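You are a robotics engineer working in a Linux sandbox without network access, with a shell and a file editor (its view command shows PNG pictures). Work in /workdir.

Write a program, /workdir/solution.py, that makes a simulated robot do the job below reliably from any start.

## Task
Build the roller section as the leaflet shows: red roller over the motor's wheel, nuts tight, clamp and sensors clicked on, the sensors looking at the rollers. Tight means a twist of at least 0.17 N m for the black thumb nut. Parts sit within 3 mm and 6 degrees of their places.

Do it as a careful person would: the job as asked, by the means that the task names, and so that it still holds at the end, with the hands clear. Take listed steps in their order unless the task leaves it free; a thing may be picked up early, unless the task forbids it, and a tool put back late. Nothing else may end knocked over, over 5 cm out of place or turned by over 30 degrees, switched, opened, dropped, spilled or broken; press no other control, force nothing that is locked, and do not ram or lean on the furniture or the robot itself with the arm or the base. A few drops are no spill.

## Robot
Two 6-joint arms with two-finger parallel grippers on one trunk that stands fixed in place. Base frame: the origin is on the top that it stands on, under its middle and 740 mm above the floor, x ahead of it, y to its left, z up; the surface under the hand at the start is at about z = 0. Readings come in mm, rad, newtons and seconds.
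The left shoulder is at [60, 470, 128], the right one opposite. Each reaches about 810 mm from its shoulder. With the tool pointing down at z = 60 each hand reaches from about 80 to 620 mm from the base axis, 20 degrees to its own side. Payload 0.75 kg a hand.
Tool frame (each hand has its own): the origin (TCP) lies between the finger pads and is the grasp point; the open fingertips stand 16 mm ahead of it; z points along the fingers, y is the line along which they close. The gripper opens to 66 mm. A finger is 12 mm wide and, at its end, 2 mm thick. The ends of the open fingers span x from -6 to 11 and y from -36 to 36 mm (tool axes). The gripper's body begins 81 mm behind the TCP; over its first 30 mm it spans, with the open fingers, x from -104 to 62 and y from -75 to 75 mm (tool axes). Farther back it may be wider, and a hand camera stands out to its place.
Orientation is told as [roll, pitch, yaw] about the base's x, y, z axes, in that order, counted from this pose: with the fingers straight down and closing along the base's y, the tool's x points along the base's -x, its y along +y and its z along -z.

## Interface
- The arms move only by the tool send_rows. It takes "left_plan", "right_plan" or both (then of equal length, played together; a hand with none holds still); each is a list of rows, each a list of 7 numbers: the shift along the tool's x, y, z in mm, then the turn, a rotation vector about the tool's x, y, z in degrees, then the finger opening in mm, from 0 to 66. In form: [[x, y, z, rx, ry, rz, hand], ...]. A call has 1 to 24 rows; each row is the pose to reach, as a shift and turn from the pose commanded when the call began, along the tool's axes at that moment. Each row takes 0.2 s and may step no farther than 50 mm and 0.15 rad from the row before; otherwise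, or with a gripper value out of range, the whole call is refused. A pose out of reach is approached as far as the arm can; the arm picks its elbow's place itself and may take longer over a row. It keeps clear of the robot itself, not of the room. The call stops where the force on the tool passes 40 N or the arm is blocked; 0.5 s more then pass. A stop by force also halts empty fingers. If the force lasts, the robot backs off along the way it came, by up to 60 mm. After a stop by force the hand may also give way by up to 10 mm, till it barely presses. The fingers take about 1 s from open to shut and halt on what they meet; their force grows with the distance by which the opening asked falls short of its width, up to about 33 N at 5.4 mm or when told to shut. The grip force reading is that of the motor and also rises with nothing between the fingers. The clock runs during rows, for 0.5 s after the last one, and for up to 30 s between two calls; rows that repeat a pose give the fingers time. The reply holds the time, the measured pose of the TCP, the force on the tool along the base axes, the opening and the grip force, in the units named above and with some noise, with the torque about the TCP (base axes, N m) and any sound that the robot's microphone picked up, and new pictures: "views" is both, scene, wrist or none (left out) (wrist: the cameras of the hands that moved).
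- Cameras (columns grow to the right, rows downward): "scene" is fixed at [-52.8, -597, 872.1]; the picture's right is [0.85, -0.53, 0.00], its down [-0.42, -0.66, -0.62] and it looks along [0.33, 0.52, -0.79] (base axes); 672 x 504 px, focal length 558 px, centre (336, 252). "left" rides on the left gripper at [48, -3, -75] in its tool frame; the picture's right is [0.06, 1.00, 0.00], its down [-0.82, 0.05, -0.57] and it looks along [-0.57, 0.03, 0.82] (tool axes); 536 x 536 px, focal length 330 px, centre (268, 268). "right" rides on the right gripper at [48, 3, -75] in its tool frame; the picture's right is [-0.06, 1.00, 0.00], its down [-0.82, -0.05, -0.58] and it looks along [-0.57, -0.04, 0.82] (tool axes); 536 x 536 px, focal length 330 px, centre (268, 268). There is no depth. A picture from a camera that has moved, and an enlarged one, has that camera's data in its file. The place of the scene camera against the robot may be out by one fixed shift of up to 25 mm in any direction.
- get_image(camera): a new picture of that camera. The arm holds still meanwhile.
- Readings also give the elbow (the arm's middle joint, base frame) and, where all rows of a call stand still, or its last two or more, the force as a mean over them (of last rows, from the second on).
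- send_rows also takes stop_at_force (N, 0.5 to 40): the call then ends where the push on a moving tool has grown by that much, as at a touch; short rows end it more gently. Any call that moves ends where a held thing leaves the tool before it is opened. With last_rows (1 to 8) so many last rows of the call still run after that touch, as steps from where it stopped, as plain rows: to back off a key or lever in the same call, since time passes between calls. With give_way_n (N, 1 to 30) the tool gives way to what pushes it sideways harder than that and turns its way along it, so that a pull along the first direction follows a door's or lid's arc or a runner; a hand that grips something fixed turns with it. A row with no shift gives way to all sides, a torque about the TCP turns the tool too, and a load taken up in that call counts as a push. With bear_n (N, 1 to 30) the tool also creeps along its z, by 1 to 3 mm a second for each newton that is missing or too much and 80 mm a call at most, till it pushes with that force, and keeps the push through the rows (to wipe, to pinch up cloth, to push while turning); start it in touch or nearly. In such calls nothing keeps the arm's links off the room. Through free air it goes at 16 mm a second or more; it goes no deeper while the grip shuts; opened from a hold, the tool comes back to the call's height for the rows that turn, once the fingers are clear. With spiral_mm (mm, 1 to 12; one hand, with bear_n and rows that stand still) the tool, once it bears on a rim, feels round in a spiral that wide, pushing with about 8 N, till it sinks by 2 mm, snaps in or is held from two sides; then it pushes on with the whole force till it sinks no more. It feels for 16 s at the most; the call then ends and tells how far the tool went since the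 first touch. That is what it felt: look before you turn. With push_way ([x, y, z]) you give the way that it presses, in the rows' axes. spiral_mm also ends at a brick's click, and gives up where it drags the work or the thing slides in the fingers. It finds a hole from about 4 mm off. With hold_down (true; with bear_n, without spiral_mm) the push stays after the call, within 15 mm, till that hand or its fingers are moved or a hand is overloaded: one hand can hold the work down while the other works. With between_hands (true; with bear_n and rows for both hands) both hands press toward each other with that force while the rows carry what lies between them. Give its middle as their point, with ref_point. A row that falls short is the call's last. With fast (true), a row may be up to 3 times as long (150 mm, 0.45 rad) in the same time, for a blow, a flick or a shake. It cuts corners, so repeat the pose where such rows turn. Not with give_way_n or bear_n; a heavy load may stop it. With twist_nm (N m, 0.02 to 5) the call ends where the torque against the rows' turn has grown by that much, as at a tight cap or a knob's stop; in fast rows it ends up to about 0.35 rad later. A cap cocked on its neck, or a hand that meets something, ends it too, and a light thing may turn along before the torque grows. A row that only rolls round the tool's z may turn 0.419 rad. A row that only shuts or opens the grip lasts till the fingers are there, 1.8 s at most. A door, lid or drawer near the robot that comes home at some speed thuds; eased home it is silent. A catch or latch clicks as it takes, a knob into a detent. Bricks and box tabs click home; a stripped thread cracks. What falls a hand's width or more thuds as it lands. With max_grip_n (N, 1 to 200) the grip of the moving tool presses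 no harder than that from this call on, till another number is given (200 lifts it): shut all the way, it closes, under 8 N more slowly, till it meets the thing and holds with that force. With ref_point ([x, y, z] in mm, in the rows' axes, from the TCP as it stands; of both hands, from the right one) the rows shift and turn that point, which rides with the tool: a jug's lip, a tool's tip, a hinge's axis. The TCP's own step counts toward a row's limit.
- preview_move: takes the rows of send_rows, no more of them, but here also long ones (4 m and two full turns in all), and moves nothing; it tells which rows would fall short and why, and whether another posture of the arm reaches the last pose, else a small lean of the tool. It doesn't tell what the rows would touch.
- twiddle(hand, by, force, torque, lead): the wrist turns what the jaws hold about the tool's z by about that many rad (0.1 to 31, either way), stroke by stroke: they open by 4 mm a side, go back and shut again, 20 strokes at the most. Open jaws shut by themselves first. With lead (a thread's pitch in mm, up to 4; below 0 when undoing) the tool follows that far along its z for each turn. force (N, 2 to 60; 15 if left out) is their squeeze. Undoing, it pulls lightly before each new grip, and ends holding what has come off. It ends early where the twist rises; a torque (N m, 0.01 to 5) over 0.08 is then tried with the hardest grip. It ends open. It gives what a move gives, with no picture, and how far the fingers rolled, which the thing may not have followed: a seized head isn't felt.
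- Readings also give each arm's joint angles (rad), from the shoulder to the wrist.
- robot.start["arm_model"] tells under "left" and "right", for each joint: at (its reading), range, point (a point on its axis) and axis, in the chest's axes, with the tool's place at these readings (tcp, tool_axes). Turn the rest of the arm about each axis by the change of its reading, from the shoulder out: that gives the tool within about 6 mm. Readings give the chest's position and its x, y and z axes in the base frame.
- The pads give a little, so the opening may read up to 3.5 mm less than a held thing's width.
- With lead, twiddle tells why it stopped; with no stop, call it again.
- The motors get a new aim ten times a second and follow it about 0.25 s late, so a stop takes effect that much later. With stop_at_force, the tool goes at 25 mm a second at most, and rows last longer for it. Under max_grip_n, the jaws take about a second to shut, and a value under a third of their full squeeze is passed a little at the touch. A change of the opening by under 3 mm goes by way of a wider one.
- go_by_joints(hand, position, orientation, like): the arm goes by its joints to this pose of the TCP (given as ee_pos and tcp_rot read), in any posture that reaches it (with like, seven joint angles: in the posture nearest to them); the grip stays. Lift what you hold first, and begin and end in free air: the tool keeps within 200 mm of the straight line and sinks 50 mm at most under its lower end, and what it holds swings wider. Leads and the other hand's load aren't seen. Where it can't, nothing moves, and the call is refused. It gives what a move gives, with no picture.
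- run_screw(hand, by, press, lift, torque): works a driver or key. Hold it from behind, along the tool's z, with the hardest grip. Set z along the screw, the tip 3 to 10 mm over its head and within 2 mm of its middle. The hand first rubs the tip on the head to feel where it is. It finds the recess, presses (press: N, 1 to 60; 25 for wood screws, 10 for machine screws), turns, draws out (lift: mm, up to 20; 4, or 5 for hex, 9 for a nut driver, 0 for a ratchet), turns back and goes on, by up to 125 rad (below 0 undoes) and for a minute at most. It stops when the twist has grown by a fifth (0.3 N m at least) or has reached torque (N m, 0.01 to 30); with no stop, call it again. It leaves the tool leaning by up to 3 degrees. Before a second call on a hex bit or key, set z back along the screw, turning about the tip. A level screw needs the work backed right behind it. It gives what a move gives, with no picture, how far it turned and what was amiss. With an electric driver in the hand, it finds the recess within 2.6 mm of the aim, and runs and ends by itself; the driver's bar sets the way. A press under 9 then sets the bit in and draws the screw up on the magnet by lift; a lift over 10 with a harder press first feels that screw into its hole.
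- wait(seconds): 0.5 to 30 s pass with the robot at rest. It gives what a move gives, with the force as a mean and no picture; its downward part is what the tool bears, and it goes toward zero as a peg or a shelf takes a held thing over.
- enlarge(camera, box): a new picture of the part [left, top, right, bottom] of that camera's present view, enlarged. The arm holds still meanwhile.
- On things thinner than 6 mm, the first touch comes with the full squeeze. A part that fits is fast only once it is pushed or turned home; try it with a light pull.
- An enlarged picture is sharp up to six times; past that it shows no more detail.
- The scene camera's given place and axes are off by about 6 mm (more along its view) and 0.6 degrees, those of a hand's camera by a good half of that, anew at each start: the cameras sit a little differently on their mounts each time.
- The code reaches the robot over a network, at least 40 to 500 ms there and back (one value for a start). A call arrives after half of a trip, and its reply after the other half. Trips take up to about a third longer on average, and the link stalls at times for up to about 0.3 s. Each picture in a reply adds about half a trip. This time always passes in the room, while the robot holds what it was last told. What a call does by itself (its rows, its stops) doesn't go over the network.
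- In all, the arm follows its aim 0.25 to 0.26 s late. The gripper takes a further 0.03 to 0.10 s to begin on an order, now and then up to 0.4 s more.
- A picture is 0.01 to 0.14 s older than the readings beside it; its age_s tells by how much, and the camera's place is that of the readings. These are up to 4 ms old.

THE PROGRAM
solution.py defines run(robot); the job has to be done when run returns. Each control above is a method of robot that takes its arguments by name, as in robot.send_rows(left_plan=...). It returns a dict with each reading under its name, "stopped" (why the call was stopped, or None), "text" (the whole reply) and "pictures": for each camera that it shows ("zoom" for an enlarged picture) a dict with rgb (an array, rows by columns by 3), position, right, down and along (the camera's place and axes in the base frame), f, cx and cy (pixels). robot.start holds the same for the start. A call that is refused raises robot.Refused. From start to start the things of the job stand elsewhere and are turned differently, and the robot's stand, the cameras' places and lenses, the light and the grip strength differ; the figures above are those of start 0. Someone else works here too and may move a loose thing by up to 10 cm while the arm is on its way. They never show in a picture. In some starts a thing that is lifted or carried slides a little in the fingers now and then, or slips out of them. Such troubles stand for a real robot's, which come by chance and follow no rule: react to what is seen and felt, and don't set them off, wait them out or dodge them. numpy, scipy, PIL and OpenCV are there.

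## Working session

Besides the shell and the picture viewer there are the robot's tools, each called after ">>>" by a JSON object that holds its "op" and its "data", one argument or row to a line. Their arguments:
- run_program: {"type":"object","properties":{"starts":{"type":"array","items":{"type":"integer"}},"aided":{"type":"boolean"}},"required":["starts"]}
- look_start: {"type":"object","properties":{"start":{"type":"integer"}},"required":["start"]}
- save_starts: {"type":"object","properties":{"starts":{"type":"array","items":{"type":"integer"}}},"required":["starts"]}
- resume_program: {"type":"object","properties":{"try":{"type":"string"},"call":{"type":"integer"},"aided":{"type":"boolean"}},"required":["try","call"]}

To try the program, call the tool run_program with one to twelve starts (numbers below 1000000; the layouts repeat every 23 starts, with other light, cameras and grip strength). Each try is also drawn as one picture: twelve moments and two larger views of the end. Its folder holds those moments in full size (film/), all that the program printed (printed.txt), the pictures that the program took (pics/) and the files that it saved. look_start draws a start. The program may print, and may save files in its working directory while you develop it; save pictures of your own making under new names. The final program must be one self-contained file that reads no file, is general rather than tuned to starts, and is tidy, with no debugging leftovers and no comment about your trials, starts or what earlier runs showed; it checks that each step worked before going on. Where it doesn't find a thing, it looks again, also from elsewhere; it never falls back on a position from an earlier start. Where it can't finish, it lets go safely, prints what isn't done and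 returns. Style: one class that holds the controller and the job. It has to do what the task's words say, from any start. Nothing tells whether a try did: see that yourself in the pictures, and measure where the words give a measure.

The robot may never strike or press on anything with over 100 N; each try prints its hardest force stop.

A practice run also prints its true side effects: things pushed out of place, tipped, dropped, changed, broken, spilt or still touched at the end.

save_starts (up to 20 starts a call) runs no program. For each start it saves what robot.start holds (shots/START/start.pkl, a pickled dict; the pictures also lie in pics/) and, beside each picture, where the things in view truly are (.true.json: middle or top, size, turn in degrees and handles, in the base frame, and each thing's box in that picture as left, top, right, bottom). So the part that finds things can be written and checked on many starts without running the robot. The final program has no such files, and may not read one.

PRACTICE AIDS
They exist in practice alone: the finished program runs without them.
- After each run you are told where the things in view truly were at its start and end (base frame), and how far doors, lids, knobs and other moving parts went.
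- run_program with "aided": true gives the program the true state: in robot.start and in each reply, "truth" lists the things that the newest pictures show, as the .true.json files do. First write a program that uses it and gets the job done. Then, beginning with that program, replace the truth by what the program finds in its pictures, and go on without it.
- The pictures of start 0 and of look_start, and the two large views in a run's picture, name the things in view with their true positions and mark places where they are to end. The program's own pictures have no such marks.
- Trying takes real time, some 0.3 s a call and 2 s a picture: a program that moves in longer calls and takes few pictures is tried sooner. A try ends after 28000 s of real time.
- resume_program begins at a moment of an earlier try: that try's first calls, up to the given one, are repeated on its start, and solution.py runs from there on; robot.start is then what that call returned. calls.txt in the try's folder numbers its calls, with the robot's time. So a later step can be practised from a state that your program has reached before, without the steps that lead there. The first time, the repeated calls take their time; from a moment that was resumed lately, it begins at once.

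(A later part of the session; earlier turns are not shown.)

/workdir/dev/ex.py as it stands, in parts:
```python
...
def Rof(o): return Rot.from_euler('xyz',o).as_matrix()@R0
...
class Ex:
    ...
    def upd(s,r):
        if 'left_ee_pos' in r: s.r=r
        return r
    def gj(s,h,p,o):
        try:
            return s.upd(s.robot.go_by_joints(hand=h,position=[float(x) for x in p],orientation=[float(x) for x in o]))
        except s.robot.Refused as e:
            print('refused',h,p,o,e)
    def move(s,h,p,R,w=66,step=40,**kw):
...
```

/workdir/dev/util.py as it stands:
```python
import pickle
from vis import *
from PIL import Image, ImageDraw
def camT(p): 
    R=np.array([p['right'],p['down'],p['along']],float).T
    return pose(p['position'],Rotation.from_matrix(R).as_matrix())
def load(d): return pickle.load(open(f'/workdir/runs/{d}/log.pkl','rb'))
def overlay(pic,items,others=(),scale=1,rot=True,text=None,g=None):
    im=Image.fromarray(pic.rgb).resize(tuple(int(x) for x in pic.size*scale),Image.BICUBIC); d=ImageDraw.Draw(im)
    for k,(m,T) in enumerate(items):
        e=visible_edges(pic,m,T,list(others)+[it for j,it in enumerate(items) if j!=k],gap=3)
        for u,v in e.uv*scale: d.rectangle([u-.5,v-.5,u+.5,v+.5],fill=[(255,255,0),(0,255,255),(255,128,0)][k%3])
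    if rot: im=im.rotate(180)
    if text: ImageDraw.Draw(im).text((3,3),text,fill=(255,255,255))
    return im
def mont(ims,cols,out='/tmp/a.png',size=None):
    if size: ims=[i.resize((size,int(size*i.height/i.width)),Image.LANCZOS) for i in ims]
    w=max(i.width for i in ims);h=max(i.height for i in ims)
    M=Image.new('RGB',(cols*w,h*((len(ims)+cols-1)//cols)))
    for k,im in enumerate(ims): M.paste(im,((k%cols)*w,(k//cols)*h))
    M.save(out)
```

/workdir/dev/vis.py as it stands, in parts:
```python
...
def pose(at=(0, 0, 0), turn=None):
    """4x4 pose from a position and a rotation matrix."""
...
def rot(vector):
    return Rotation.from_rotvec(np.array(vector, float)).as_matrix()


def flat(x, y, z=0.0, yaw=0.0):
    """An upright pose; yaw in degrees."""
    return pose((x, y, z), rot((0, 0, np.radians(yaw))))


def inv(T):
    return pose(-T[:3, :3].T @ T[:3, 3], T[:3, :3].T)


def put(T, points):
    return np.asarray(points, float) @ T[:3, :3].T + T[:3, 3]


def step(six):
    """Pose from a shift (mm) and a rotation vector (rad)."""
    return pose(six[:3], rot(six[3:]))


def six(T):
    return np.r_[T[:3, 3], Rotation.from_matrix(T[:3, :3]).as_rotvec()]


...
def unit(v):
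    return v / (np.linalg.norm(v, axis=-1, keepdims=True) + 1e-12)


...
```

```bash
cd /workdir/dev; cat > t6.py <<'EOF'
from util import *
from scipy.optimize import least_squares
np.set_printoptions(suppress=True,linewidth=200,precision=2)
R0=np.diag([-1.,1,-1])
def readT(r,h): return pose(r[h+'_ee_pos'],Rotation.from_euler('xyz',r[h+'_tcp_rot']).as_matrix()@R0)
for d in ('007_start0','007_start3'):
  O=pickle.load(open(f'fit_{d}.pkl','rb'))
  for h in ('left','right'):
    S=[o for o in O if o['hand']==h and o['tag']=='step']
    M=inv(readT(S[0]['read'],h))@S[0]['C']
    T0=inv(S[0]['T'])@inv(M); R0r=readT(S[0]['read'],h); c=np.zeros(6)
    print(d,h,'mount',M[:3,3], 'cols: cmd | read | true (tool axes, mm/deg)')
    for o in S[1:]:
        c=c+o['cmd']
        a=six(inv(R0r)@readT(o['read'],h)); b=six(inv(T0)@inv(o['T'])@inv(M))
        a[3:]=np.degrees(a[3:]); b[3:]=np.degrees(b[3:])
        if d=='007_start0' and h=='left' or d=='007_start3' and h=='right': print(c[[0,1,2,5]],a,b,np.array(o['read'][h+'_ft_force']))
EOF
python3 t6.py
```

```text
007_start0 left mount [ 49.07  -2.93 -74.75] cols: cmd | read | true (tool axes, mm/deg)
[0.7 0.  0.  0. ] [ 0.2 -0.1  0.1  0.   0.   0. ] [ 0.09 -0.02 -0.14 -0.01 -0.02 -0.  ] [  7.1 -10.4  -0.5]
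[1.4 0.  0.  0. ] [ 0.3 -0.1  0.   0.   0.   0. ] [ 0.17 -0.03 -0.23 -0.01 -0.02 -0.01] [ 7.  -9.2 -1. ]
[2.1 0.  0.  0. ] [ 1.9  -0.37  0.51 -0.    0.    0.06] [ 1.56 -0.24  0.36 -0.   -0.01  0.04] [  7.4 -11.1  -0.4]
[2.8 0.  0.  0. ] [ 2.49  0.04  0.92 -0.    0.    0.06] [ 2.18  0.13  0.92 -0.03 -0.01  0.02] [  8.1 -11.4  -0.4]
[2.1 0.  0.  0. ] [ 2.59  0.04  0.92 -0.    0.    0.06] [ 2.31  0.1   0.86 -0.04 -0.02  0.02] [  7.7 -10.3  -0.1]
[1.4 0.  0.  0. ] [ 2.7  -0.06  0.82 -0.12 -0.11  0.11] [ 2.38  0.1   0.75 -0.03 -0.03  0.02] [ 5.6 -8.  -1.5]
[0.7 0.  0.  0. ] [ 2.7  -0.06  0.62 -0.12 -0.11  0.11] [ 2.35  0.14  0.54 -0.03 -0.05  0.02] [ 1.1 -1.9 -3.2]
[-0.  0.  0.  0.] [ 2.4   0.04  0.52 -0.12 -0.11  0.11] [ 2.25  0.22  0.24 -0.05 -0.08  0.02] [-1.8  2.  -4.3]
[-0.7  0.   0.   0. ] [ 2.    0.33 -0.59 -0.23 -0.17  0.11] [ 1.73  0.53 -0.77 -0.1  -0.19  0.03] [-2.2  3.9 -4.6]
[-1.4  0.   0.   0. ] [ 1.5   0.61 -1.49 -0.23 -0.29  0.06] [ 1.12  0.84 -1.72 -0.16 -0.3   0.04] [-2.6  5.3 -4.2]
[-0.7  0.   0.   0. ] [ 1.3   0.71 -1.79 -0.34 -0.29  0.06] [ 1.    0.88 -1.92 -0.18 -0.33  0.05] [ 0.8 -0.2 -0.7]
[-0.  0.  0.  0.] [ 1.3   0.71 -1.89 -0.34 -0.4   0.06] [ 0.92  0.91 -2.06 -0.19 -0.35  0.05] [ 0.7  0.9 -1.4]
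[-0.   0.7  0.   0. ] [ 1.2   0.71 -1.99 -0.34 -0.4   0.06] [ 0.88  0.93 -2.2  -0.21 -0.36  0.05] [-0.6 -0.9 -1.2]
[-0.   1.4  0.   0. ] [ 1.    0.9  -2.3  -0.34 -0.4   0.06] [ 0.83  0.93 -2.32 -0.24 -0.37  0.04] [ 1.4 -1.3 -2.2]
[-0.   2.1  0.   0. ] [ 0.9   1.   -2.5  -0.34 -0.4   0.06] [ 0.75  0.98 -2.51 -0.26 -0.38  0.04] [-3.2  3.5 -2. ]
[-0.   2.8  0.   0. ] [ 1.2   1.31 -2.7  -0.34 -0.4   0.06] [ 0.96  1.52 -2.7  -0.28 -0.4   0.  ] [-2.6  2.6 -2.8]
[-0.   2.1  0.   0. ] [ 1.2   1.41 -2.8  -0.34 -0.4   0.06] [ 0.9   1.69 -2.81 -0.27 -0.44  0.01] [-1.   1.6 -2.8]
[-0.   1.4  0.   0. ] [ 1.1   1.5  -3.   -0.4  -0.46  0.11] [ 0.84  1.78 -2.9  -0.28 -0.46  0.01] [-0.1 -0.1 -0.8]
[-0.   0.7  0.   0. ] [ 1.1   1.5  -3.1  -0.4  -0.52  0.23] [ 0.81  1.79 -3.02 -0.29 -0.47  0.13] [ 1.4 -1.5  0.5]
[-0. -0.  0.  0.] [ 0.5   1.2  -2.8  -0.4  -0.57  0.29] [ 0.12  1.3  -3.04 -0.35 -0.55  0.23] [ 5.5 -8.3  1.8]
[-0.  -0.7  0.   0. ] [ 0.51  1.   -2.7  -0.4  -0.57  0.29] [ 0.21  1.21 -2.99 -0.36 -0.54  0.23] [ 5.1 -7.   2.1]
[-0.  -1.4  0.   0. ] [ 0.52 -0.3  -1.8  -0.46 -0.52  0.4 ] [ 0.32 -0.17 -1.97 -0.31 -0.45  0.39] [ 6.5 -8.6  1. ]
[-0.  -0.7  0.   0. ] [ 0.62 -0.3  -1.69 -0.46 -0.52  0.4 ] [ 0.38 -0.28 -1.98 -0.34 -0.44  0.39] [ 3.2 -4.6  0.7]
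[-0. -0.  0.  0.] [ 0.62 -0.4  -1.79 -0.46 -0.52  0.4 ] [ 0.43 -0.29 -2.01 -0.34 -0.45  0.39] [ 4.5 -5.7  0.3]
[-0.  -0.   0.7  0. ] [ 0.62 -0.4  -1.79 -0.46 -0.52  0.4 ] [ 0.46 -0.32 -2.05 -0.35 -0.46  0.39] [ 3.8 -5.2  0.5]
[-0.  -0.   1.4  0. ] [ 0.62 -0.3  -1.89 -0.46 -0.52  0.4 ] [ 0.44 -0.24 -2.1  -0.36 -0.49  0.41] [ 2.5 -2.6  0.2]
[-0.  -0.   2.1  0. ] [ 0.01  0.09 -1.9  -0.52 -0.69  0.46] [-0.24  0.18 -2.06 -0.48 -0.69  0.4 ] [ 4.8 -6.4  2.3]
[-0.  -0.   2.8  0. ] [-0.19  0.29 -1.7  -0.63 -0.8   0.46] [-0.45  0.31 -1.97 -0.55 -0.79  0.41] [ 3.4 -4.2  1.4]
[-0.  -0.   2.1  0. ] [-0.19  0.29 -1.6  -0.63 -0.8   0.46] [-0.42  0.28 -1.9  -0.55 -0.76  0.41] [ 2.5 -2.9  0.3]
[-0.  -0.   1.4  0. ] [-0.09  0.29 -1.6  -0.63 -0.8   0.46] [-0.35  0.3  -1.92 -0.54 -0.76  0.41] [ 0.7 -2.6 -1. ]
[-0.  -0.   0.7  0. ] [-0.09  0.19 -1.6  -0.63 -0.69  0.51] [-0.23  0.26 -1.94 -0.54 -0.75  0.41] [ 3.6 -5.2 -1.6]
[-0. -0. -0.  0.] [ 0.11  0.19 -1.7  -0.63 -0.69  0.51] [-0.14  0.24 -1.99 -0.52 -0.74  0.41] [ 2.8 -4.6 -1.1]
[-0.  -0.  -0.7  0. ] [ 0.62 -0.2  -1.79 -0.52 -0.52  0.52] [ 0.56 -0.12 -2.05 -0.4  -0.55  0.42] [-0.1 -0.5 -3. ]
[-0.  -0.  -1.4  0. ] [ 1.32 -0.69 -2.09 -0.4  -0.4   0.52] [ 1.25 -0.61 -2.32 -0.32 -0.34  0.4 ] [-2.2  3.  -4.7]
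[-0.  -0.  -0.7  0. ] [ 1.32 -0.59 -2.39 -0.4  -0.4   0.52] [ 1.13 -0.46 -2.47 -0.33 -0.38  0.41] [-1.8  1.8 -2.5]
[-0. -0. -0.  0.] [ 1.22 -0.49 -2.59 -0.4  -0.4   0.52] [ 1.02 -0.37 -2.68 -0.35 -0.4   0.4 ] [-2.1  1.6 -2. ]
[-0.  -0.  -0.   0.2] [ 1.22 -0.39 -2.59 -0.4  -0.4   0.52] [ 0.92 -0.31 -2.84 -0.37 -0.42  0.39] [-1.2  0.3  0.2]
[-0.  -0.  -0.   0.4] [ 1.12 -0.3  -2.69 -0.46 -0.52  0.4 ] [ 0.85 -0.23 -2.98 -0.39 -0.44  0.39] [-0.6  1.   0.4]
[-0.  -0.  -0.   0.6] [ 1.02 -0.2  -2.79 -0.52 -0.52  0.69] [ 0.74 -0.09 -3.   -0.4  -0.5   0.64] [ 1.6 -3.   0.9]
[-0.  -0.  -0.   0.8] [ 1.02 -0.2  -2.79 -0.52 -0.52  0.69] [ 0.72 -0.06 -3.03 -0.41 -0.51  0.64] [ 1.4 -1.4  0.1]
[-0.  -0.  -0.   0.6] [ 1.02 -0.2  -2.89 -0.52 -0.52  0.69] [ 0.72 -0.05 -3.06 -0.43 -0.52  0.64] [ 0.8 -1.9 -0.1]
[-0.  -0.  -0.   0.4] [ 1.02 -0.1  -2.89 -0.52 -0.52  0.69] [ 0.68 -0.01 -3.1  -0.44 -0.53  0.65] [ 1.2 -2.2 -0.2]
[-0.  -0.  -0.   0.2] [ 0.82 -0.   -2.99 -0.52 -0.63  0.69] [ 0.55  0.1  -3.15 -0.46 -0.58  0.65] [ 2.6 -2.5  0.1]
[-0. -0. -0.  0.] [ 0.82 -0.   -2.99 -0.63 -0.63  0.69] [ 0.54  0.11 -3.19 -0.49 -0.59  0.65] [ 1.8 -1.5  0.7]
[-0.  -0.  -0.  -0.2] [ 0.72  0.1  -3.   -0.63 -0.57  0.29] [ 0.41  0.26 -3.2  -0.5  -0.65  0.27] [ 2.6 -4.   0.2]
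[-0.  -0.  -0.  -0.4] [ 0.72  0.1  -3.1  -0.63 -0.57  0.29] [ 0.39  0.3  -3.23 -0.51 -0.66  0.27] [ 1.7 -2.2  0.2]
[-0.  -0.  -0.  -0.2] [ 0.72  0.1  -3.1  -0.63 -0.69  0.29] [ 0.38  0.3  -3.27 -0.53 -0.67  0.26] [ 1.8 -3.1  0.7]
[-0. -0. -0.  0.] [ 0.62  0.3  -3.2  -0.63 -0.69  0.29] [ 0.35  0.3  -3.31 -0.55 -0.68  0.26] [ 2.  -1.6  0.8]
007_start0 right mount [ 48.61   2.09 -74.9 ] cols: cmd | read | true (tool axes, mm/deg)
007_start3 left mount [ 48.42  -1.58 -74.9 ] cols: cmd | read | true (tool axes, mm/deg)
007_start3 right mount [ 48.41   3.46 -74.62] cols: cmd | read | true (tool axes, mm/deg)
[0.7 0.  0.  0. ] [-0.2  -0.1  -0.1  -0.   -0.   -0.11] [-0.11 -0.15 -0.1  -0.03 -0.01 -0.06] [-5.9 -8.5 -2.1]
[1.4 0.  0.  0. ] [ 0.   -0.7   0.01 -0.   -0.   -0.11] [ 0.2  -0.94 -0.17 -0.03 -0.01 -0.08] [-4.3 -6.9 -1.7]
[2.1 0.  0.  0. ] [-0.   -0.8  -0.09 -0.   -0.   -0.11] [ 0.17 -0.98 -0.19 -0.01 -0.02 -0.07] [-3.8 -5.7 -1.8]
[2.8 0.  0.  0. ] [-0.   -0.9  -0.09 -0.   -0.   -0.11] [ 0.12 -1.04 -0.23 -0.02 -0.02 -0.07] [-4.3 -6.2 -2.1]
[2.1 0.  0.  0. ] [-0.   -1.   -0.09 -0.   -0.   -0.11] [ 0.1  -1.08 -0.24 -0.02 -0.02 -0.06] [-4.3 -5.3 -1.5]
[1.4 0.  0.  0. ] [-0.1  -1.   -0.09 -0.   -0.   -0.11] [ 0.08 -1.13 -0.22 -0.02 -0.01 -0.06] [-1.  -0.2  1.4]
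[0.7 0.  0.  0. ] [-0.   -1.   -0.09 -0.06 -0.   -0.11] [ 0.14 -1.09 -0.2  -0.02  0.01 -0.06] [ -5.9 -10.8  -3.1]
[-0.  0.  0.  0.] [-0.59 -1.19  0.52 -0.06 -0.   -0.11] [-0.71 -1.49  0.42 -0.01  0.01 -0.06] [ -7.5 -12.   -3.3]
[-0.7  0.   0.   0. ] [-0.89 -1.39  0.73 -0.06  0.11 -0.12] [-1.05 -1.74  0.99 -0.06  0.03 -0.06] [ -6.9 -11.9  -2.8]
[-1.4  0.   0.   0. ] [-1.79 -2.09  0.65 -0.06 -0.   -0.11] [-1.97 -2.15  0.69 -0.01 -0.01 -0.06] [ -7.5 -12.7  -3.2]
[-0.7  0.   0.   0. ] [-1.99 -2.19  0.55 -0.06 -0.   -0.11] [-2.07 -2.19  0.63 -0.01 -0.02 -0.06] [-1.8 -4.6 -0.5]
[-0.  0.  0.  0.] [-1.99 -2.19  0.65 -0.06 -0.   -0.11] [-2.02 -2.17  0.7  -0.01 -0.01 -0.06] [2.1 3.8 2.1]
[-0.   0.7  0.   0. ] [-1.89 -2.19  0.75 -0.06 -0.   -0.11] [-1.99 -2.23  0.79 -0.06  0.01 -0.06] [-3.  -3.9 -0.3]
[-0.   1.4  0.   0. ] [-1.79 -2.09  0.75 -0.06  0.11 -0.12] [-1.93 -2.24  0.8  -0.09  0.02 -0.06] [-2.7 -5.  -2.6]
[-0.   2.1  0.   0. ] [-1.79 -2.09  0.65 -0.06  0.11 -0.12] [-1.93 -2.21  0.74 -0.1   0.04 -0.06] [-3.3 -7.2 -2.2]
[-0.   2.8  0.   0. ] [-2.29 -1.29  0.75 -0.06  0.11 -0.12] [-2.35 -1.31  0.7  -0.07  0.04 -0.05] [-0.8 -2.7 -0.4]
[-0.   2.1  0.   0. ] [-2.29 -1.19  0.75 -0.06  0.11 -0.12] [-2.35 -1.26  0.73 -0.08  0.05 -0.05] [ 1.6  0.6 -0.9]
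[-0.   1.4  0.   0. ] [-2.29 -1.19  0.75 -0.06  0.11 -0.12] [-2.35 -1.19  0.75 -0.08  0.06 -0.05] [ 0.3 -0.9  0.1]
[-0.   0.7  0.   0. ] [-2.29 -1.09  0.75 -0.06  0.11 -0.12] [-2.34 -1.18  0.78 -0.09  0.07 -0.05] [-0.2 -0.4  1.5]
[-0. -0.  0.  0.] [-1.99 -1.69  0.85 -0.06  0.11 -0.12] [-1.98 -1.79  0.83 -0.08  0.07 -0.08] [-1.8 -2.7 -0.3]
[-0.  -0.7  0.   0. ] [-1.89 -1.79  0.85 -0.06  0.11 -0.12] [-2.02 -1.83  0.82 -0.08  0.07 -0.07] [-2.2 -3.2 -0.2]
[-0.  -1.4  0.   0. ] [-1.78 -2.39  1.05 -0.06  0.11 -0.12] [-1.71 -2.46  0.83 -0.07  0.07 -0.07] [-3.1 -3.4 -0.7]
[-0.  -0.7  0.   0. ] [-1.88 -2.49  1.06 -0.06  0.11 -0.12] [-1.77 -2.58  0.85 -0.08  0.05 -0.08] [-5.4 -8.5 -1.3]
[-0. -0.  0.  0.] [-1.98 -2.59  1.06 -0.06  0.11 -0.12] [-1.86 -2.67  0.84 -0.09  0.04 -0.08] [-3.7 -7.3 -1.4]
[-0.  -0.   0.7  0. ] [-1.98 -2.59  1.06 -0.06  0.11 -0.12] [-1.94 -2.72  0.82 -0.1   0.04 -0.08] [-0.6 -2.  -0.5]
[-0.  -0.   1.4  0. ] [-1.98 -2.59  1.06 -0.06  0.11 -0.12] [-1.93 -2.69  0.91 -0.09  0.04 -0.08] [-0.1  1.1  2.3]
[-0.  -0.   2.1  0. ] [-2.28 -2.79  1.16 -0.06 -0.   -0.11] [-2.33 -2.83  1.01 -0.01 -0.07 -0.07] [2.2 1.7 2.5]
[-0.  -0.   2.8  0. ] [-2.28 -2.79  1.36 -0.06 -0.   -0.11] [-2.3  -2.79  1.17 -0.02 -0.04 -0.07] [1.9 2.1 3.7]
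[-0.  -0.   2.1  0. ] [-2.28 -2.78  1.56 -0.06 -0.   -0.11] [-2.28 -2.74  1.3  -0.02 -0.03 -0.07] [-1.  -3.4  0.4]
[-0.  -0.   1.4  0. ] [-2.27 -2.78  1.66 -0.06 -0.   -0.11] [-2.31 -2.75  1.35 -0.03 -0.02 -0.07] [-3.3 -3.8 -1.3]
[-0.  -0.   0.7  0. ] [-2.08 -2.68  1.56 -0.06  0.11 -0.12] [-2.11 -2.67  1.37 -0.07  0.04 -0.07] [-3.5 -5.7 -2.3]
[-0. -0. -0.  0.] [-1.78 -2.48  1.55 -0.06  0.23 -0.12] [-1.8  -2.54  1.26 -0.13  0.12 -0.07] [-2.3 -3.8 -1.8]
[-0.  -0.  -0.7  0. ] [-1.78 -2.49  1.45 -0.06  0.23 -0.12] [-1.82 -2.6   1.2  -0.13  0.12 -0.07] [-1.4 -1.5 -1.1]
[-0.  -0.  -1.4  0. ] [-1.78 -2.49  1.35 -0.17  0.23 -0.12] [-1.74 -2.54  1.13 -0.13  0.14 -0.06] [ 1.5  1.8 -1.2]
[-0.  -0.  -0.7  0. ] [-1.78 -2.49  1.15 -0.17  0.23 -0.12] [-1.65 -2.46  1.13 -0.12  0.15 -0.06] [1.9 5.3 2. ]
[-0. -0. -0.  0.] [-1.68 -2.39  1.25 -0.17  0.23 -0.12] [-1.6  -2.44  1.24 -0.14  0.17 -0.07] [3.6 5.  2.1]
[-0.  -0.  -0.   0.2] [-1.68 -2.39  1.35 -0.17  0.23 -0.12] [-1.56 -2.43  1.34 -0.16  0.17 -0.07] [1.5 1.8 1.1]
[-0.  -0.  -0.   0.4] [-1.98 -2.59  1.46 -0.06  0.12  0.11] [-2.21 -2.75  1.44 -0.04 -0.03  0.24] [3.  5.8 2.2]
[-0.  -0.  -0.   0.6] [-2.38 -2.58  1.56 -0.05  0.    0.29] [-2.32 -2.75  1.56 -0.05 -0.07  0.29] [1.3 2.7 0.6]
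[-0.  -0.  -0.   0.8] [-2.28 -2.48  1.56 -0.05  0.01  0.57] [-2.33 -2.7   1.56 -0.06 -0.06  0.6 ] [-3.2 -3.7 -1.9]
[-0.  -0.  -0.   0.6] [-2.38 -2.48  1.56 -0.05  0.01  0.57] [-2.38 -2.66  1.53 -0.07 -0.07  0.61] [-2.  -4.8 -1.8]
[-0.  -0.  -0.   0.4] [-2.38 -2.49  1.46 -0.05  0.01  0.57] [-2.38 -2.65  1.5  -0.07 -0.08  0.61] [-2.6 -4.2 -2.1]
[-0.  -0.  -0.   0.2] [-2.38 -2.39  1.46 -0.05  0.    0.23] [-2.42 -2.55  1.49 -0.1  -0.08  0.21] [0.7 2.3 0.6]
[-0. -0. -0.  0.] [-2.38 -2.38  1.56 -0.17  0.    0.23] [-2.37 -2.5   1.53 -0.11 -0.06  0.21] [1.1 1.9 0.4]
[-0.  -0.  -0.  -0.2] [-2.37 -2.18  1.66 -0.18 -0.   -0.23] [-2.36 -2.38  1.58 -0.14 -0.06 -0.18] [1.8 1.9 0.8]
[-0.  -0.  -0.  -0.4] [-2.27 -2.18  1.66 -0.18 -0.   -0.23] [-2.32 -2.33  1.63 -0.15 -0.04 -0.17] [0.8 1.7 0.8]
[-0.  -0.  -0.  -0.2] [-2.27 -2.18  1.76 -0.18 -0.   -0.23] [-2.26 -2.33  1.7  -0.17 -0.03 -0.17] [0.4 2.6 0.3]
[-0. -0. -0.  0.] [-2.17 -2.08  1.76 -0.18 -0.   -0.23] [-2.23 -2.33  1.75 -0.2  -0.03 -0.18] [0.2 2.4 0.5]
```

```bash
cd /workdir/dev; cat > kin.py <<'EOF'
from vis import *
R0=np.diag([-1.,1,-1])
JI=[0,1,3,4,5,6]
def readT(r,h): return pose(r[h+'_ee_pos'],Rotation.from_euler('xyz',r[h+'_tcp_rot']).as_matrix()@R0)
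def readq(r,h): return np.array(r[h+'_joint angles'])[JI]
def chain(am,r):
    C=pose(r['chest position'],Rotation.from_matrix(np.array(r['chest axes']).T).as_matrix())
    return Bag(at=np.array(am['at'])[JI],point=put(C,np.array(am['point'])[JI]),axis=unit(np.array(am['axis'])[JI]@C[:3,:3].T),
       tool=C@pose(am['tcp'],Rotation.from_matrix(np.array(am['tool_axes']).T).as_matrix()),range=np.array(am['range'])[JI])
def fk(c,q):
    T=np.eye(4); ax=[];pt=[]
    for j in range(6):
        ax.append(T[:3,:3]@c.axis[j]); pt.append(put(T,c.point[j]))
        R=rot(c.axis[j]*(q[j]-c.at[j])); T=T@pose(c.point[j]-R@c.point[j],R)
    T=T@c.tool; ax=np.array(ax); pt=np.array(pt)
    J=np.vstack([np.cross(ax,T[:3,3]-pt).T,ax.T])
    return T,J,pt
def diff(A,B):
    return np.r_[B[:3,3]-A[:3,3],Rotation.from_matrix(B[:3,:3]@A[:3,:3].T).as_rotvec()]
def ik(c,T,q):
    for _ in range(20):
        A,J,_p=fk(c,q); d=diff(A,T); q=q+np.linalg.solve(J,d)
        if np.abs(d).max()<1e-6: break
    return q
EOF
cat > t7.py <<'EOF'
from util import *
from kin import *
from scipy.optimize import least_squares
np.set_printoptions(suppress=True,linewidth=200,precision=2)
for d in ('007_start0','007_start3','007_start8'):
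  O=pickle.load(open(f'fit_{d}.pkl','rb')); am=pickle.load(open(f'../runs/{d}/arm.pkl','rb'))
  D={}
  for h in ('left','right'):
    S=[o for o in O if o['hand']==h and o['tag']=='rand' and o['sup']>.65]
    c=chain(am[h],S[0]['read'])
    E=np.array([diff(fk(c,readq(o['read'],h))[0],readT(o['read'],h)) for o in S])
    M=inv(readT(S[0]['read'],h))@S[0]['C']
    print(d,h,'fk err',E[:,:3].std(0),E[:,:3].mean(0),np.degrees(E[:,3:]).std(0),'mount',six(M)[:3],np.degrees(six(M)[3:]))
    D[h]=[]
    for o in S:
        A=readT(o['read'],h); q=ik(c,A,readq(o['read'],h)); T,J,pt=fk(c,q)
        # gravity torques (unit: N m) for a rough mass model
        ms=[(pt[1]+pt[2])/2,(pt[2]+pt[4])/2,pt[4]*.5+T[:3,3]*.5]; w=[0.8,0.8,0.9]; first=[1,2,5]
        tau=np.array([sum(np.dot(J[3:,j],np.cross(m_-pt[j],[0,0,-9.81*w_]))/1000 for m_,w_,f_ in zip(ms,w,first) if j<=f_ or (f_==2 and j==3)) for j in range(6)])
        D[h].append((q,tau,inv(o['T']),M))
    D[h+'c']=c
  for mode in (0,1,2):
    def res(x):
        W=flat(x[0],x[1],13,x[2]); out=[]
        for k,h in enumerate(('left','right')):
            p=x[3+k*20:23+k*20]
            for q,tau,Cp,M in D[h]:
                qq=q+p[:6]+(mode>0)*np.r_[0,p[12]*tau[1],p[13]*tau[2],p[14]*tau[3],p[15]*tau[4],0]+(mode>1)*np.r_[0,0,0,p[16]*np.tanh(tau[3]/.03),p[17]*np.tanh(tau[4]/.03),0]
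                e=diff(fk(D[h+'c'],qq)[0]@M@step(p[6:12]),W@Cp); out.append(np.r_[e[:3],np.degrees(e[3:])*3])
        out=np.concatenate(out)
        pri=np.tile(np.r_[[.04]*6,[3]*3,[.01]*3,[.02]*8],2)
        return np.r_[out,x[3:]/pri*.5]
    x=np.zeros(43); x[:3]=305,40,-90
    r=least_squares(res,x,x_scale='jac'); x=r.x
    e=r.fun[:-40].reshape(-1,6)
    print(' mode',mode,'plate',x[:3],'rms',e[:,:3].std(0),e[:,3:].std(0)/3)
    for k in (0,1):
        p=x[3+k*20:23+k*20]; print('    off',np.degrees(p[:6]),'cam',p[6:9],np.degrees(p[9:12]),'compl',np.degrees(p[12:18]))
EOF
python3 t7.py
```

```text
007_start0 left fk err [0.3  0.24 0.34] [ 0.06 -0.18  0.13] [0.06 0.05 0.06] mount [ 47.67  -2.12 -74.47] [-27.91 -26.41  83.75]
007_start0 right fk err [0.27 0.28 0.34] [-0.05 -0.25  0.1 ] [0.06 0.05 0.05] mount [ 47.25   2.8  -74.36] [-26.88 -28.69  90.21]
 mode 0 plate [304.78  42.46 -89.42] rms [0.5  0.36 0.65] [0.14 0.17 0.13]
    off [ 0.38  0.2  -0.29 -1.71  0.88  3.37] cam [-1.52 -0.27  1.61] [-0.46 -0.04 -0.23] compl [ 0.  0.  0. -0. -0.  0.]
    off [ 1.13  0.62  0.19 -1.41 -1.58 -2.66] cam [ 4.09 -2.22 -0.71] [-0.01  0.08 -0.3 ] compl [0. 0. 0. 0. 0. 0.]
 mode 1 plate [306.89  42.18 -89.52] rms [0.46 0.34 0.56] [0.12 0.15 0.14]
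    off [ 0.19  1.1  -0.58 -1.71  0.75  3.09] cam [-1.42  0.7   0.25] [-0.48 -0.05 -0.22] compl [-0.07  0.01 -0.35 -0.53  0.   -0.  ]
    off [ 0.92  1.09 -1.44 -1.41 -1.72 -2.76] cam [ 4.05 -1.46 -1.77] [ 0.01  0.07 -0.31] compl [-0.04  0.41 -1.06 -0.58  0.    0.  ]
 mode 2 plate [306.88  42.16 -89.52] rms [0.47 0.34 0.56] [0.12 0.15 0.14]
    off [ 0.19  1.1  -0.56 -1.72  0.75  3.09] cam [-1.44  0.69  0.26] [-0.48 -0.06 -0.22] compl [-0.07  0.01 -0.09 -0.94 -0.03  0.06]
    off [ 0.92  1.09 -1.31 -1.41 -1.74 -2.76] cam [ 4.03 -1.46 -1.77] [ 0.01  0.06 -0.31] compl [-0.04  0.38 -0.5  -1.05 -0.07  0.07]
007_start3 left fk err [0.29 0.14 0.25] [-0.06 -0.27 -0.09] [0.05 0.05 0.05] mount [ 46.71  -3.24 -75.19] [-27.82 -26.36  83.53]
007_start3 right fk err [0.29 0.17 0.29] [-0.05 -0.26 -0.03] [0.06 0.06 0.06] mount [ 47.86   2.8  -74.8 ] [-27.03 -28.69  90.24]
 mode 0 plate [307.62  37.3  -90.17] rms [0.41 0.35 0.39] [0.09 0.15 0.1 ]
    off [ 0.07  0.27 -0.08  0.77 -1.26  1.85] cam [-3.13  0.77  8.93] [0.07 0.23 0.13] compl [ 0.  0. -0. -0.  0.  0.]
    off [-0.21 -0.03  0.43 -0.76 -0.11  1.92] cam [-0.32 -6.64  6.22] [-0.08 -0.08  0.1 ] compl [0. 0. 0. 0. 0. 0.]
 mode 1 plate [309.55  37.05 -90.23] rms [0.37 0.34 0.3 ] [0.08 0.13 0.11]
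    off [-0.11  1.04 -0.97  0.77 -1.37  1.63] cam [-3.07  1.65  7.67] [0.07 0.21 0.14] compl [-0.06  0.18 -0.94 -0.26 -0.   -0.  ]
    off [-0.41  0.48 -0.6  -0.77 -0.23  1.79] cam [-0.3  -5.94  5.29] [-0.07 -0.07  0.1 ] compl [-0.04  0.26 -0.11 -0.63  0.    0.  ]
 mode 2 plate [309.62  37.01 -90.24] rms [0.37 0.34 0.3 ] [0.08 0.13 0.11]
    off [-0.11  1.07 -0.99  0.77 -1.37  1.61] cam [-3.09  1.71  7.61] [0.07 0.21 0.14] compl [-0.06  0.18 -0.27 -0.29 -0.07  0.  ]
    off [-0.42  0.48 -0.55 -0.77 -0.23  1.79] cam [-0.3  -5.94  5.3 ] [-0.07 -0.07  0.1 ] compl [-0.04  0.24 -0.05 -0.87 -0.01  0.04]
007_start8 left fk err [0.3  0.28 0.32] [ 0.22 -0.1  -0.17] [0.06 0.05 0.06] mount [ 48.36  -4.21 -74.75] [-27.87 -26.35  83.68]
007_start8 right fk err [0.27 0.23 0.34] [ 0.26 -0.13 -0.25] [0.07 0.05 0.05] mount [ 47.8    3.64 -74.67] [-26.72 -28.61  90.35]
 mode 0 plate [310.5  -10.06 -89.75] rms [0.47 0.43 0.61] [0.14 0.15 0.07]
    off [-0.62 -0.01  0.66  1.26 -1.72  1.2 ] cam [ 1.89 -0.78  0.13] [-0.3   0.11 -0.08] compl [-0.  0. -0. -0. -0.  0.]
    off [-0.42 -0.27  0.69  1.04 -2.04 -1.52] cam [-3.24 -3.29 -6.43] [0.22 0.35 0.25] compl [0. 0. 0. 0. 0. 0.]
 mode 1 plate [311.74 -11.01 -89.9 ] rms [0.42 0.41 0.47] [0.11 0.13 0.08]
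    off [-0.69  0.88 -3.37  1.25 -1.91  0.98] cam [ 1.89  0.37 -1.49] [-0.27  0.11 -0.07] compl [-0.07  1.01 -0.93 -0.99  0.    0.  ]
    off [-0.59 -0.39  0.35  1.04 -2.04 -1.53] cam [-3.24 -3.34 -6.35] [0.21 0.35 0.26] compl [ 0.01  0.11  0.19 -0.27  0.    0.  ]
 mode 2 plate [311.83 -11.05 -89.91] rms [0.43 0.41 0.47] [0.11 0.12 0.08]
    off [-0.7   0.92 -3.38  1.26 -1.91  0.97] cam [ 1.87  0.44 -1.55] [-0.28  0.1  -0.08] compl [-0.07  1.01  0.01 -1.23 -0.1   0.03]
    off [-0.6  -0.39  0.36  1.04 -2.04 -1.53] cam [-3.24 -3.33 -6.34] [0.21 0.35 0.26] compl [ 0.01  0.1   0.02 -0.39  0.02  0.02]
```

```bash
cd /workdir; cat > solution.py <<'EOF'
import sys; sys.path.insert(0,'/workdir/dev')
from ex import *
from kin import *
def run(robot):
    E=Ex(robot); h='left'; L=[]
    c=chain(robot.start['arm_model'][h],robot.start)
    E.move('right',[280,-420,200],Rof([0,0,0]))
    E.gj(h,[300,130,130],[0,0,-1.57]); cmd=pose([300,130,130],Rof([0,0,-1.57]))
    q0=ik(c,cmd,readq(E.r,h))
    def note(tag,qc): L.append((tag,E.r['t'],qc.copy(),ik(c,readT(E.r,h),q0),readq(E.r,h),np.r_[E.r[h+'_ft_force'],E.r[h+'_wrist_torque']]))
    note('gj',q0)
    def go(qs,tag):
        nonlocal cmd
        Ts=[fk(c,q)[0] for q in qs]
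        rows=[list(six(inv(cmd)@T)*np.r_[1,1,1,[180/np.pi]*3])+[66] for T in Ts]
        E.rows(h,rows); cmd=Ts[-1]; note(tag,qs[-1])
    for k in range(8):
        E.upd(robot.wait(seconds=1.0)); note('wait',q0)
    for j in range(6):
        for a in (2,4,6,8,10,13,16,14,12,10,8,6,4,2,0,-3,-6,-9,-12,-16,-12,-8,-4,0):
            q=q0.copy(); q[j]+=a*0.001*(1.5 if j>2 else 1); go([q],'j%d'%j)
    for k in range(4):
        E.upd(robot.wait(seconds=3.0)); note('wait',q0)
    rng=np.random.default_rng(0)
    for k in range(30):
        s=rng.choice([-1,1],6)
        go([q0-s*0.03,q0-s*0.03,q0-s*0.015,q0],'app'+''.join('+' if x>0 else '-' for x in s))
    pickle.dump(L,open('fr.pkl','wb'))
EOF
```

```text
(no output)
```

>>> {"op": "run_program", "data": {
  "starts": [0,3]
}}

```text
start 0: the program ran to its end; ended at 202 s after 188 calls; force stops 0; side effects: none; picture: runs/008_start0/film.png
truly, at the start (base frame, mm): gear motor middle [176.0, -264.0, 20.0], turned -73.0 degrees; pink side frame middle [488.0, 209.0, 35.0], turned -88.0 degrees; green side frame middle [471.0, -161.0, 35.0], turned -92.0 degrees; red drive roller middle [329.0, 386.0, 15.0], turned -105.0 degrees; steel roller middle [246.0, 461.0, 15.0], turned -105.0 degrees; steel roller middle [233.0, 413.0, 15.0], turned -105.0 degrees; steel roller middle [219.0, 365.0, 15.0], turned -105.0 degrees; steel roller middle [342.0, 434.0, 15.0], turned -105.0 degrees; steel roller middle [316.0, 338.0, 15.0], turned -105.0 degrees; guide rail middle [276.0, 269.0, 6.0], turned -8.0 degrees; end stop middle [497.0, 509.0, 9.0], turned -93.0 degrees; guide rail middle [320.0, -181.0, 6.0], turned -7.0 degrees; end stop middle [503.0, -376.0, 9.0], turned -95.0 degrees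; motor clamp middle [208.0, -378.0, 18.0], turned -110.0 degrees; black thumb nut middle [417.0, -237.0, 8.0], turned 81.0 degrees; black thumb nut middle [401.0, -285.0, 8.0], turned 60.0 degrees
truly, at the end (base frame, mm): gear motor middle [176.0, -264.0, 20.0], turned -73.0 degrees; pink side frame middle [488.0, 209.0, 35.0], turned -88.0 degrees; green side frame middle [471.0, -161.0, 35.0], turned -92.0 degrees; red drive roller middle [329.0, 386.0, 15.0], turned -105.0 degrees; steel roller middle [246.0, 461.0, 15.0], turned -105.0 degrees; steel roller middle [233.0, 413.0, 15.0], turned -105.0 degrees; steel roller middle [219.0, 365.0, 15.0], turned -105.0 degrees; steel roller middle [342.0, 434.0, 15.0], turned -105.0 degrees; steel roller middle [316.0, 338.0, 15.0], turned -105.0 degrees; guide rail middle [276.0, 269.0, 6.0], turned -8.0 degrees; end stop middle [497.0, 509.0, 9.0], turned -93.0 degrees; guide rail middle [320.0, -181.0, 6.0], turned -7.0 degrees; end stop middle [503.0, -376.0, 9.0], turned -95.0 degrees; motor clamp middle [208.0, -378.0, 18.0], turned -110.0 degrees; black thumb nut middle [340.0, -403.0, 8.0], turned 102.0 degrees; black thumb nut middle [333.0, -298.0, 8.0], turned 114.0 degrees

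start 3: the program ran to its end; ended at 200 s after 188 calls; force stops 0; side effects: none; picture: runs/008_start3/film.png
truly, at the start (base frame, mm): gear motor middle [153.0, -186.0, 20.0], turned -72.0 degrees; pink side frame middle [472.0, 263.0, 35.0], turned -92.0 degrees; green side frame middle [474.0, -126.0, 35.0], turned -93.0 degrees; red drive roller middle [355.0, 437.0, 15.0], turned -62.0 degrees; steel roller middle [243.0, 435.0, 15.0], turned -62.0 degrees; steel roller middle [266.0, 391.0, 15.0], turned -62.0 degrees; steel roller middle [290.0, 346.0, 15.0], turned -62.0 degrees; steel roller middle [332.0, 481.0, 15.0], turned -62.0 degrees; steel roller middle [378.0, 393.0, 15.0], turned -62.0 degrees; guide rail middle [302.0, 283.0, 6.0], turned -1.0 degrees; end stop middle [589.0, 463.0, 9.0], turned -74.0 degrees; guide rail middle [321.0, -194.0, 6.0], turned -1.0 degrees; end stop middle [521.0, -343.0, 9.0], turned -118.0 degrees; black thumb nut middle [392.0, -243.0, 8.0], turned 106.0 degrees; black thumb nut middle [445.0, -342.0, 8.0], turned 80.0 degrees; black thumb nut middle [423.0, -421.0, 8.0], turned 110.0 degrees
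truly, at the end (base frame, mm): gear motor middle [153.0, -186.0, 20.0], turned -72.0 degrees; pink side frame middle [472.0, 263.0, 35.0], turned -92.0 degrees; green side frame middle [474.0, -126.0, 35.0], turned -93.0 degrees; red drive roller middle [355.0, 437.0, 15.0], turned -62.0 degrees; steel roller middle [243.0, 435.0, 15.0], turned -62.0 degrees; steel roller middle [266.0, 391.0, 15.0], turned -62.0 degrees; steel roller middle [290.0, 346.0, 15.0], turned -62.0 degrees; steel roller middle [332.0, 481.0, 15.0], turned -62.0 degrees; steel roller middle [378.0, 393.0, 15.0], turned -62.0 degrees; guide rail middle [302.0, 283.0, 6.0], turned -1.0 degrees; guide rail middle [321.0, -194.0, 6.0], turned -1.0 degrees; end stop middle [521.0, -343.0, 9.0], turned -118.0 degrees; motor clamp middle [230.0, -403.0, 18.0], turned -121.0 degrees; black thumb nut middle [392.0, -243.0, 8.0], turned 106.0 degrees; black thumb nut middle [445.0, -342.0, 8.0], turned 80.0 degrees; black thumb nut middle [423.0, -421.0, 8.0], turned 110.0 degrees
```

```bash
cd /workdir/dev; python3 -c "import matplotlib" 2>&1; cat > t8.py <<'EOF'
import pickle,numpy as np
from kin import *
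np.set_printoptions(suppress=True,linewidth=200,precision=1)
for d in ('008_start0','008_start3'):
    L=pickle.load(open(f'../runs/{d}/fr.pkl','rb')); q0=L[0][2]
    print(d,np.round(q0*1000))
    for j in range(6):
        S=[l for l in L if l[0]=='j%d'%j]
        if j==0: print('cmd  ',np.array([(l[2]-q0)[j]*1000 for l in S]))
        print('j',j,np.array([(l[3]-q0)[j]*1000 for l in S]))
    for l in L:
        if l[0] in('gj','wait'): print(l[0],l[1],(l[3]-q0)*1000,l[5])
    A=[l for l in L if l[0].startswith('app')]
    for j in range(6):
        print(j,'+',np.array([(l[3]-q0)[j]*1000 for l in A if l[0][3+j]=='+']),'-',np.array([(l[3]-q0)[j]*1000 for l in A if l[0][3+j]=='-']))
EOF
python3 t8.py
```

```text
Traceback (most recent call last):
  File "<string>", line 1, in <module>
    import matplotlib
ModuleNotFoundError: No module named 'matplotlib'
008_start0 [ 957.  230. 1599.   -1. 1313. -614.]
cmd   [  2.   4.   6.   8.  10.  13.  16.  14.  12.  10.   8.   6.   4.   2.   0.  -3.  -6.  -9. -12. -16. -12.  -8.  -4.   0.]
j 0 [ -0.2   2.7   4.5   8.1  10.5  11.7  17.8  17.2  16.   14.7  13.1  10.4   9.    5.3   3.2   0.6  -1.7  -3.4  -7.6 -11.2 -11.2  -9.1  -6.7  -3. ]
j 1 [17.7 17.6 17.6 17.5 16.7 16.5 17.9 17.8 18.7 18.6 19.  18.5 18.7 19.  18.9 18.4 18.1 17.4 17.  15.8 13.8 13.2 13.9 13.7]
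j 2 [ 6.9  7.7 15.3 14.9 15.5 19.3 25.  25.1 25.1 24.5 20.1 15.6 13.1 12.6 11.7  8.   5.   1.7 -5.8 -6.2 -6.5 -6.3 -2.1  0.2]
j 3 [ -0.7   2.2   1.   11.3  11.3  11.3  21.4  22.6  18.3  18.3  18.2  13.7   8.7   3.6   3.6  -0.2  -5.4  -9.1 -13.7 -18.2 -21.  -21.  -12.1  -7.1]
j 4 [  5.6   6.    5.9  11.1  11.1  12.3  20.   21.1  21.6  17.1  17.3  15.6  11.2  11.3   6.4  -0.4  -4.1  -5.   -8.8 -17.9 -21.1 -17.1  -9.2  -1.6]
j 5 [  0.8   6.3   6.3  11.6  11.6  14.5  16.2  18.1  20.   20.1  19.3  13.9  13.9   8.5   8.5   1.6  -3.3  -9.8  -9.8 -16.7 -16.7 -12.2  -8.2  -2.9]
gj 4.2 [-1.8 29.3 -0.3 -0.1  2.6  4.5] [  7.4 -11.4  -1.1   0.2   0.2   0. ]
wait 5.9 [-1.7 27.1  2.3 -0.1  2.3  4.6] [  7.5 -11.    0.    0.2   0.1   0. ]
wait 7.6 [-1.6 26.5  2.7 -0.1  2.4  4.6] [ 7.4 -9.4 -0.4  0.2  0.2  0. ]
wait 9.2 [-1.6 26.   3.2 -0.1  2.5  4.7] [ 5.8 -9.2  0.   0.1  0.1  0. ]
wait 10.9 [-1.4 25.7  3.2 -0.2  2.7  2.9] [ 6.6 -8.2 -0.3  0.2  0.1  0. ]
wait 12.6 [-1.6 24.6  4.2  0.5  2.   3.5] [ 5.1 -6.8 -1.2  0.1  0.1  0. ]
wait 14.2 [-1.1 23.1  5.6 -1.2  0.9  4.4] [ 6.4 -7.8 -0.4  0.1  0.1  0. ]
wait 15.9 [-0.9 22.8  5.7 -1.2  1.2  4.6] [ 4.5 -5.9 -0.8  0.1  0.1  0. ]
wait 17.6 [-0.9 22.7  5.2 -1.2  1.8  4.6] [ 4.2 -5.9 -0.6  0.1  0.1 -0. ]
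wait 146.2 [ 2.2 15.2  4.4 -3.2  0.2 -2.9] [ 0.1 -0.5 -0.1  0.   0.  -0. ]
wait 149.9 [ 2.2 15.3  4.7 -3.2 -0.1 -2.9] [-1.1  0.3  0.7  0.1  0.   0. ]
wait 153.5 [ 2.1 15.   5.  -3.2 -0.2 -3. ] [-0.1 -0.2 -0.1  0.  -0.  -0. ]
wait 157.2 [ 2.1 15.1  5.3 -3.2 -0.5 -3. ] [-0.2 -0.2  0.3  0.  -0.  -0.1]
0 + [-1.2 -2.1  1.8  1.  -0.9  0.2  0.8 -0.3 -2.9 -5.1 -3.6 -1.7 -4.9 -3.6  0.5  0.6  1.3] - [-0.1  3.1  2.8  3.8  4.3 -0.4  4.5  2.1  3.2 -0.6  1.5  4.9  3.5]
1 + [6.4 2.4 7.3 5.5 3.3 3.  6.1 3.9 8.5 3.6 6.6 3.7 4.5 3.9] - [32.1 27.5 30.9 30.4 32.7 34.1 30.2 34.  31.3 30.2 29.5 31.9 29.5 30.7 32.4 30.3]
2 + [ 1.1  4.5 -0.7  2.6 -3.9 -0.8 -7.2 -7.6 -4.9 -4.3  1.1 -4.6 -0.8  0.2 -0.6 -1.2  2. ] - [13.7 11.1 17.5 10.4 13.4 16.5 14.9 12.8 18.1 17.8  8.8 16.6 16. ]
3 + [-2.9 -3.5 -8.1 -6.1 -5.2 -5.  -5.3 -4.  -6.3 -4.9 -4.4 -3.2 -7.4 -4.2 -4.9 -4.2 -3.7] - [ 0.1  1.7 -1.1  1.7  2.8  4.3 -0.6  1.8  8.3  1.9  2.9  0.5  3.3]
4 + [ -2.3  -5.6  -1.8  -3.7  -2.   -5.8   0.9  -0.7  -5.5 -10.5  -1.2  -7.5  -4.4  -5.2  -7.3  -5.4] - [ 1.1  3.4  9.1  3.9  4.3 11.  11.9  5.1  6.3  3.2  3.3  3.3  7.5  3.2]
5 + [-4.9 -5.2  1.7  2.1 -0.4 -4.1 -0.5 -3.1  1.7 -2.1 -8.7 -3.3 -4.9 -0.5 -4.4  0.9 -3.5] - [ 6.8  8.9  4.7  2.5  8.2  4.6  6.   8.6  2.5 -2.8  5.9 -1.5  2.1]
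008_start3 [ 957.  230. 1599.   -1. 1313. -615.]
cmd   [  2.   4.   6.   8.  10.  13.  16.  14.  12.  10.   8.   6.   4.   2.   0.  -3.  -6.  -9. -12. -16. -12.  -8.  -4.   0.]
j 0 [ -0.8  -0.1   3.9   5.3   6.7   9.2  11.6  11.   11.2  10.9  10.1   9.7   8.3   3.5   3.3  -2.9  -6.6  -7.1  -8.4 -12.4 -13.2 -12.2  -4.9  -3.1]
j 1 [19.2 18.7 18.8 18.6 17.8 18.  18.7 18.6 18.7 19.5 18.9 19.1 18.5 18.7 18.9 18.7 19.1 17.6 16.6 14.2 13.5 14.  13.5 14. ]
j 2 [ 5.4 10.2 11.1 11.7 12.9 17.5 22.3 23.  23.6 24.6 22.8 21.2 20.1 18.6 18.2 14.7  7.1  2.5 -1.2 -4.2 -5.  -5.  -3.5 -2.6]
j 3 [ -1.1   6.3   6.3   5.2  10.6  11.1  15.4  19.1  19.1  19.1  10.2  10.2  10.2   2.2   2.2   2.2  -9.7  -9.7 -19.2 -19.2 -19.2 -15.5 -12.6  -8.8]
j 4 [  0.2   6.5   6.6   6.6  15.   14.9  22.   22.2  19.   14.3  14.3   8.    9.6   7.    5.7   6.1   0.3  -3.1 -12.8 -17.5 -18.3 -16.5 -11.2  -7.8]
j 5 [  4.    3.7  11.6  11.8  11.8  23.6  24.4  23.1  23.6  13.8  16.8  16.8  12.   12.    7.3   1.9  -4.5  -4.7 -14.4 -18.6 -16.6  -8.8  -8.8  -1.5]
gj 3.8 [-3.1 30.4 -2.6  0.4  3.   2. ] [  8.1 -11.9   0.9   0.2   0.1   0. ]
wait 5.5 [-2.9 29.8 -1.7  0.4  2.7  2.3] [  8.  -11.2   0.2   0.2   0.1   0. ]
wait 7.2 [-1.8 28.3  0.1 -1.3  1.3  3.7] [ 6.8 -9.6  1.6  0.2  0.1  0. ]
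wait 8.8 [-1.8 27.8  0.5 -1.3  1.4  3.8] [  7.6 -10.   -0.6   0.1   0.    0. ]
wait 10.5 [-1.9 27.4  0.7 -1.3  1.6  3.6] [ 6.2 -9.  -0.8  0.1  0.1 -0. ]
wait 12.1 [-1.9 26.9  1.1 -1.3  1.6  3.7] [ 6.1 -7.9 -0.9  0.1  0.   0. ]
wait 13.8 [-2.4 25.3  3.1 -0.1 -0.3  2.9] [ 4.4 -7.4 -0.3  0.1  0.  -0. ]
wait 15.5 [-2.3 24.8  3.5 -0.1 -0.2  2.9] [ 4.7 -7.6 -0.7  0.1  0.   0. ]
wait 17.1 [-2.1 24.4  3.4 -0.1  0.3  3.1] [ 4.6 -6.6 -1.1  0.1  0.  -0. ]
wait 145.0 [ 0.3 14.4  3.2  0.2  4.6 -1.6] [-0.9  0.3 -0.5 -0.1  0.   0. ]
wait 148.7 [ 0.3 14.4  3.2  0.2  4.6 -1.6] [-0.6  0.6  0.4 -0.1 -0.  -0. ]
wait 152.3 [ 0.6 14.5  3.1 -1.2  4.8 -0.9] [ 0.3 -0.1 -1.3 -0.1  0.   0. ]
wait 156.0 [ 0.6 14.5  3.1 -1.2  4.8 -0.9] [ 0.5  0.4  0.1 -0.1  0.  -0. ]
0 + [ 0.3  3.2  5.3 -0.2 -1.2  2.   1.8 -1.8 -1.2 -5.8  0.9 -4.5 -3.2 -0.8 -0.4 -2.4 -1.2] - [4.7 6.8 1.9 1.5 3.4 3.7 2.7 0.4 2.3 7.  2.  4.9 4.4]
1 + [ 1.5  7.7  7.7  7.2 -0.1  3.  12.   6.3 -0.   3.9  8.7  4.4  8.6  3. ] - [34.  25.7 27.8 28.4 33.4 32.6 31.3 31.6 34.6 34.6 25.3 25.4 32.4 34.9 29.2 29.8]
2 + [  1.7  -2.5  -4.5   3.   -8.7  -2.1  -4.   -4.7   9.4  -2.6 -11.3  -2.5  -8.1   4.   10.   10.9  -5.3] - [14.4 18.4 22.  21.3 20.8 18.4 18.  14.  14.8 12.6 13.2 17.  16.9]
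3 + [-7.8 -5.4 -7.5 -7.  -4.6 -3.8 -4.7 -3.7 -7.2 -6.1 -6.6 -6.4 -4.  -7.2 -4.2 -3.6 -4.8] - [ 0.5  0.   3.   1.2  0.5  0.  -0.7  2.7 -1.2  3.7  1.7  3.   3.1]
4 + [ -4.8  -6.5 -10.4  -2.7  -6.9  -0.6  -0.5  -9.3  -5.3   4.2  -4.5   1.6  -7.3 -12.   -4.5  -7.2] - [-0.4  5.1 -0.7  4.1 -1.2 -0.1  6.3  4.5  4.4 -5.5  2.8  5.5  4.2  1.8]
5 + [ 1.3  0.6  2.8 -0.7 -5.8 -1.9 -4.1 -1.1 -0.  -1.4 -2.6 -4.2 -2.6 -2.1  0.3  1.1 -3.9] - [ 3.1 10.4  4.6  2.8  4.   1.4  2.8  3.3 -0.3  6.2  2.7  7.2  5.5]
```

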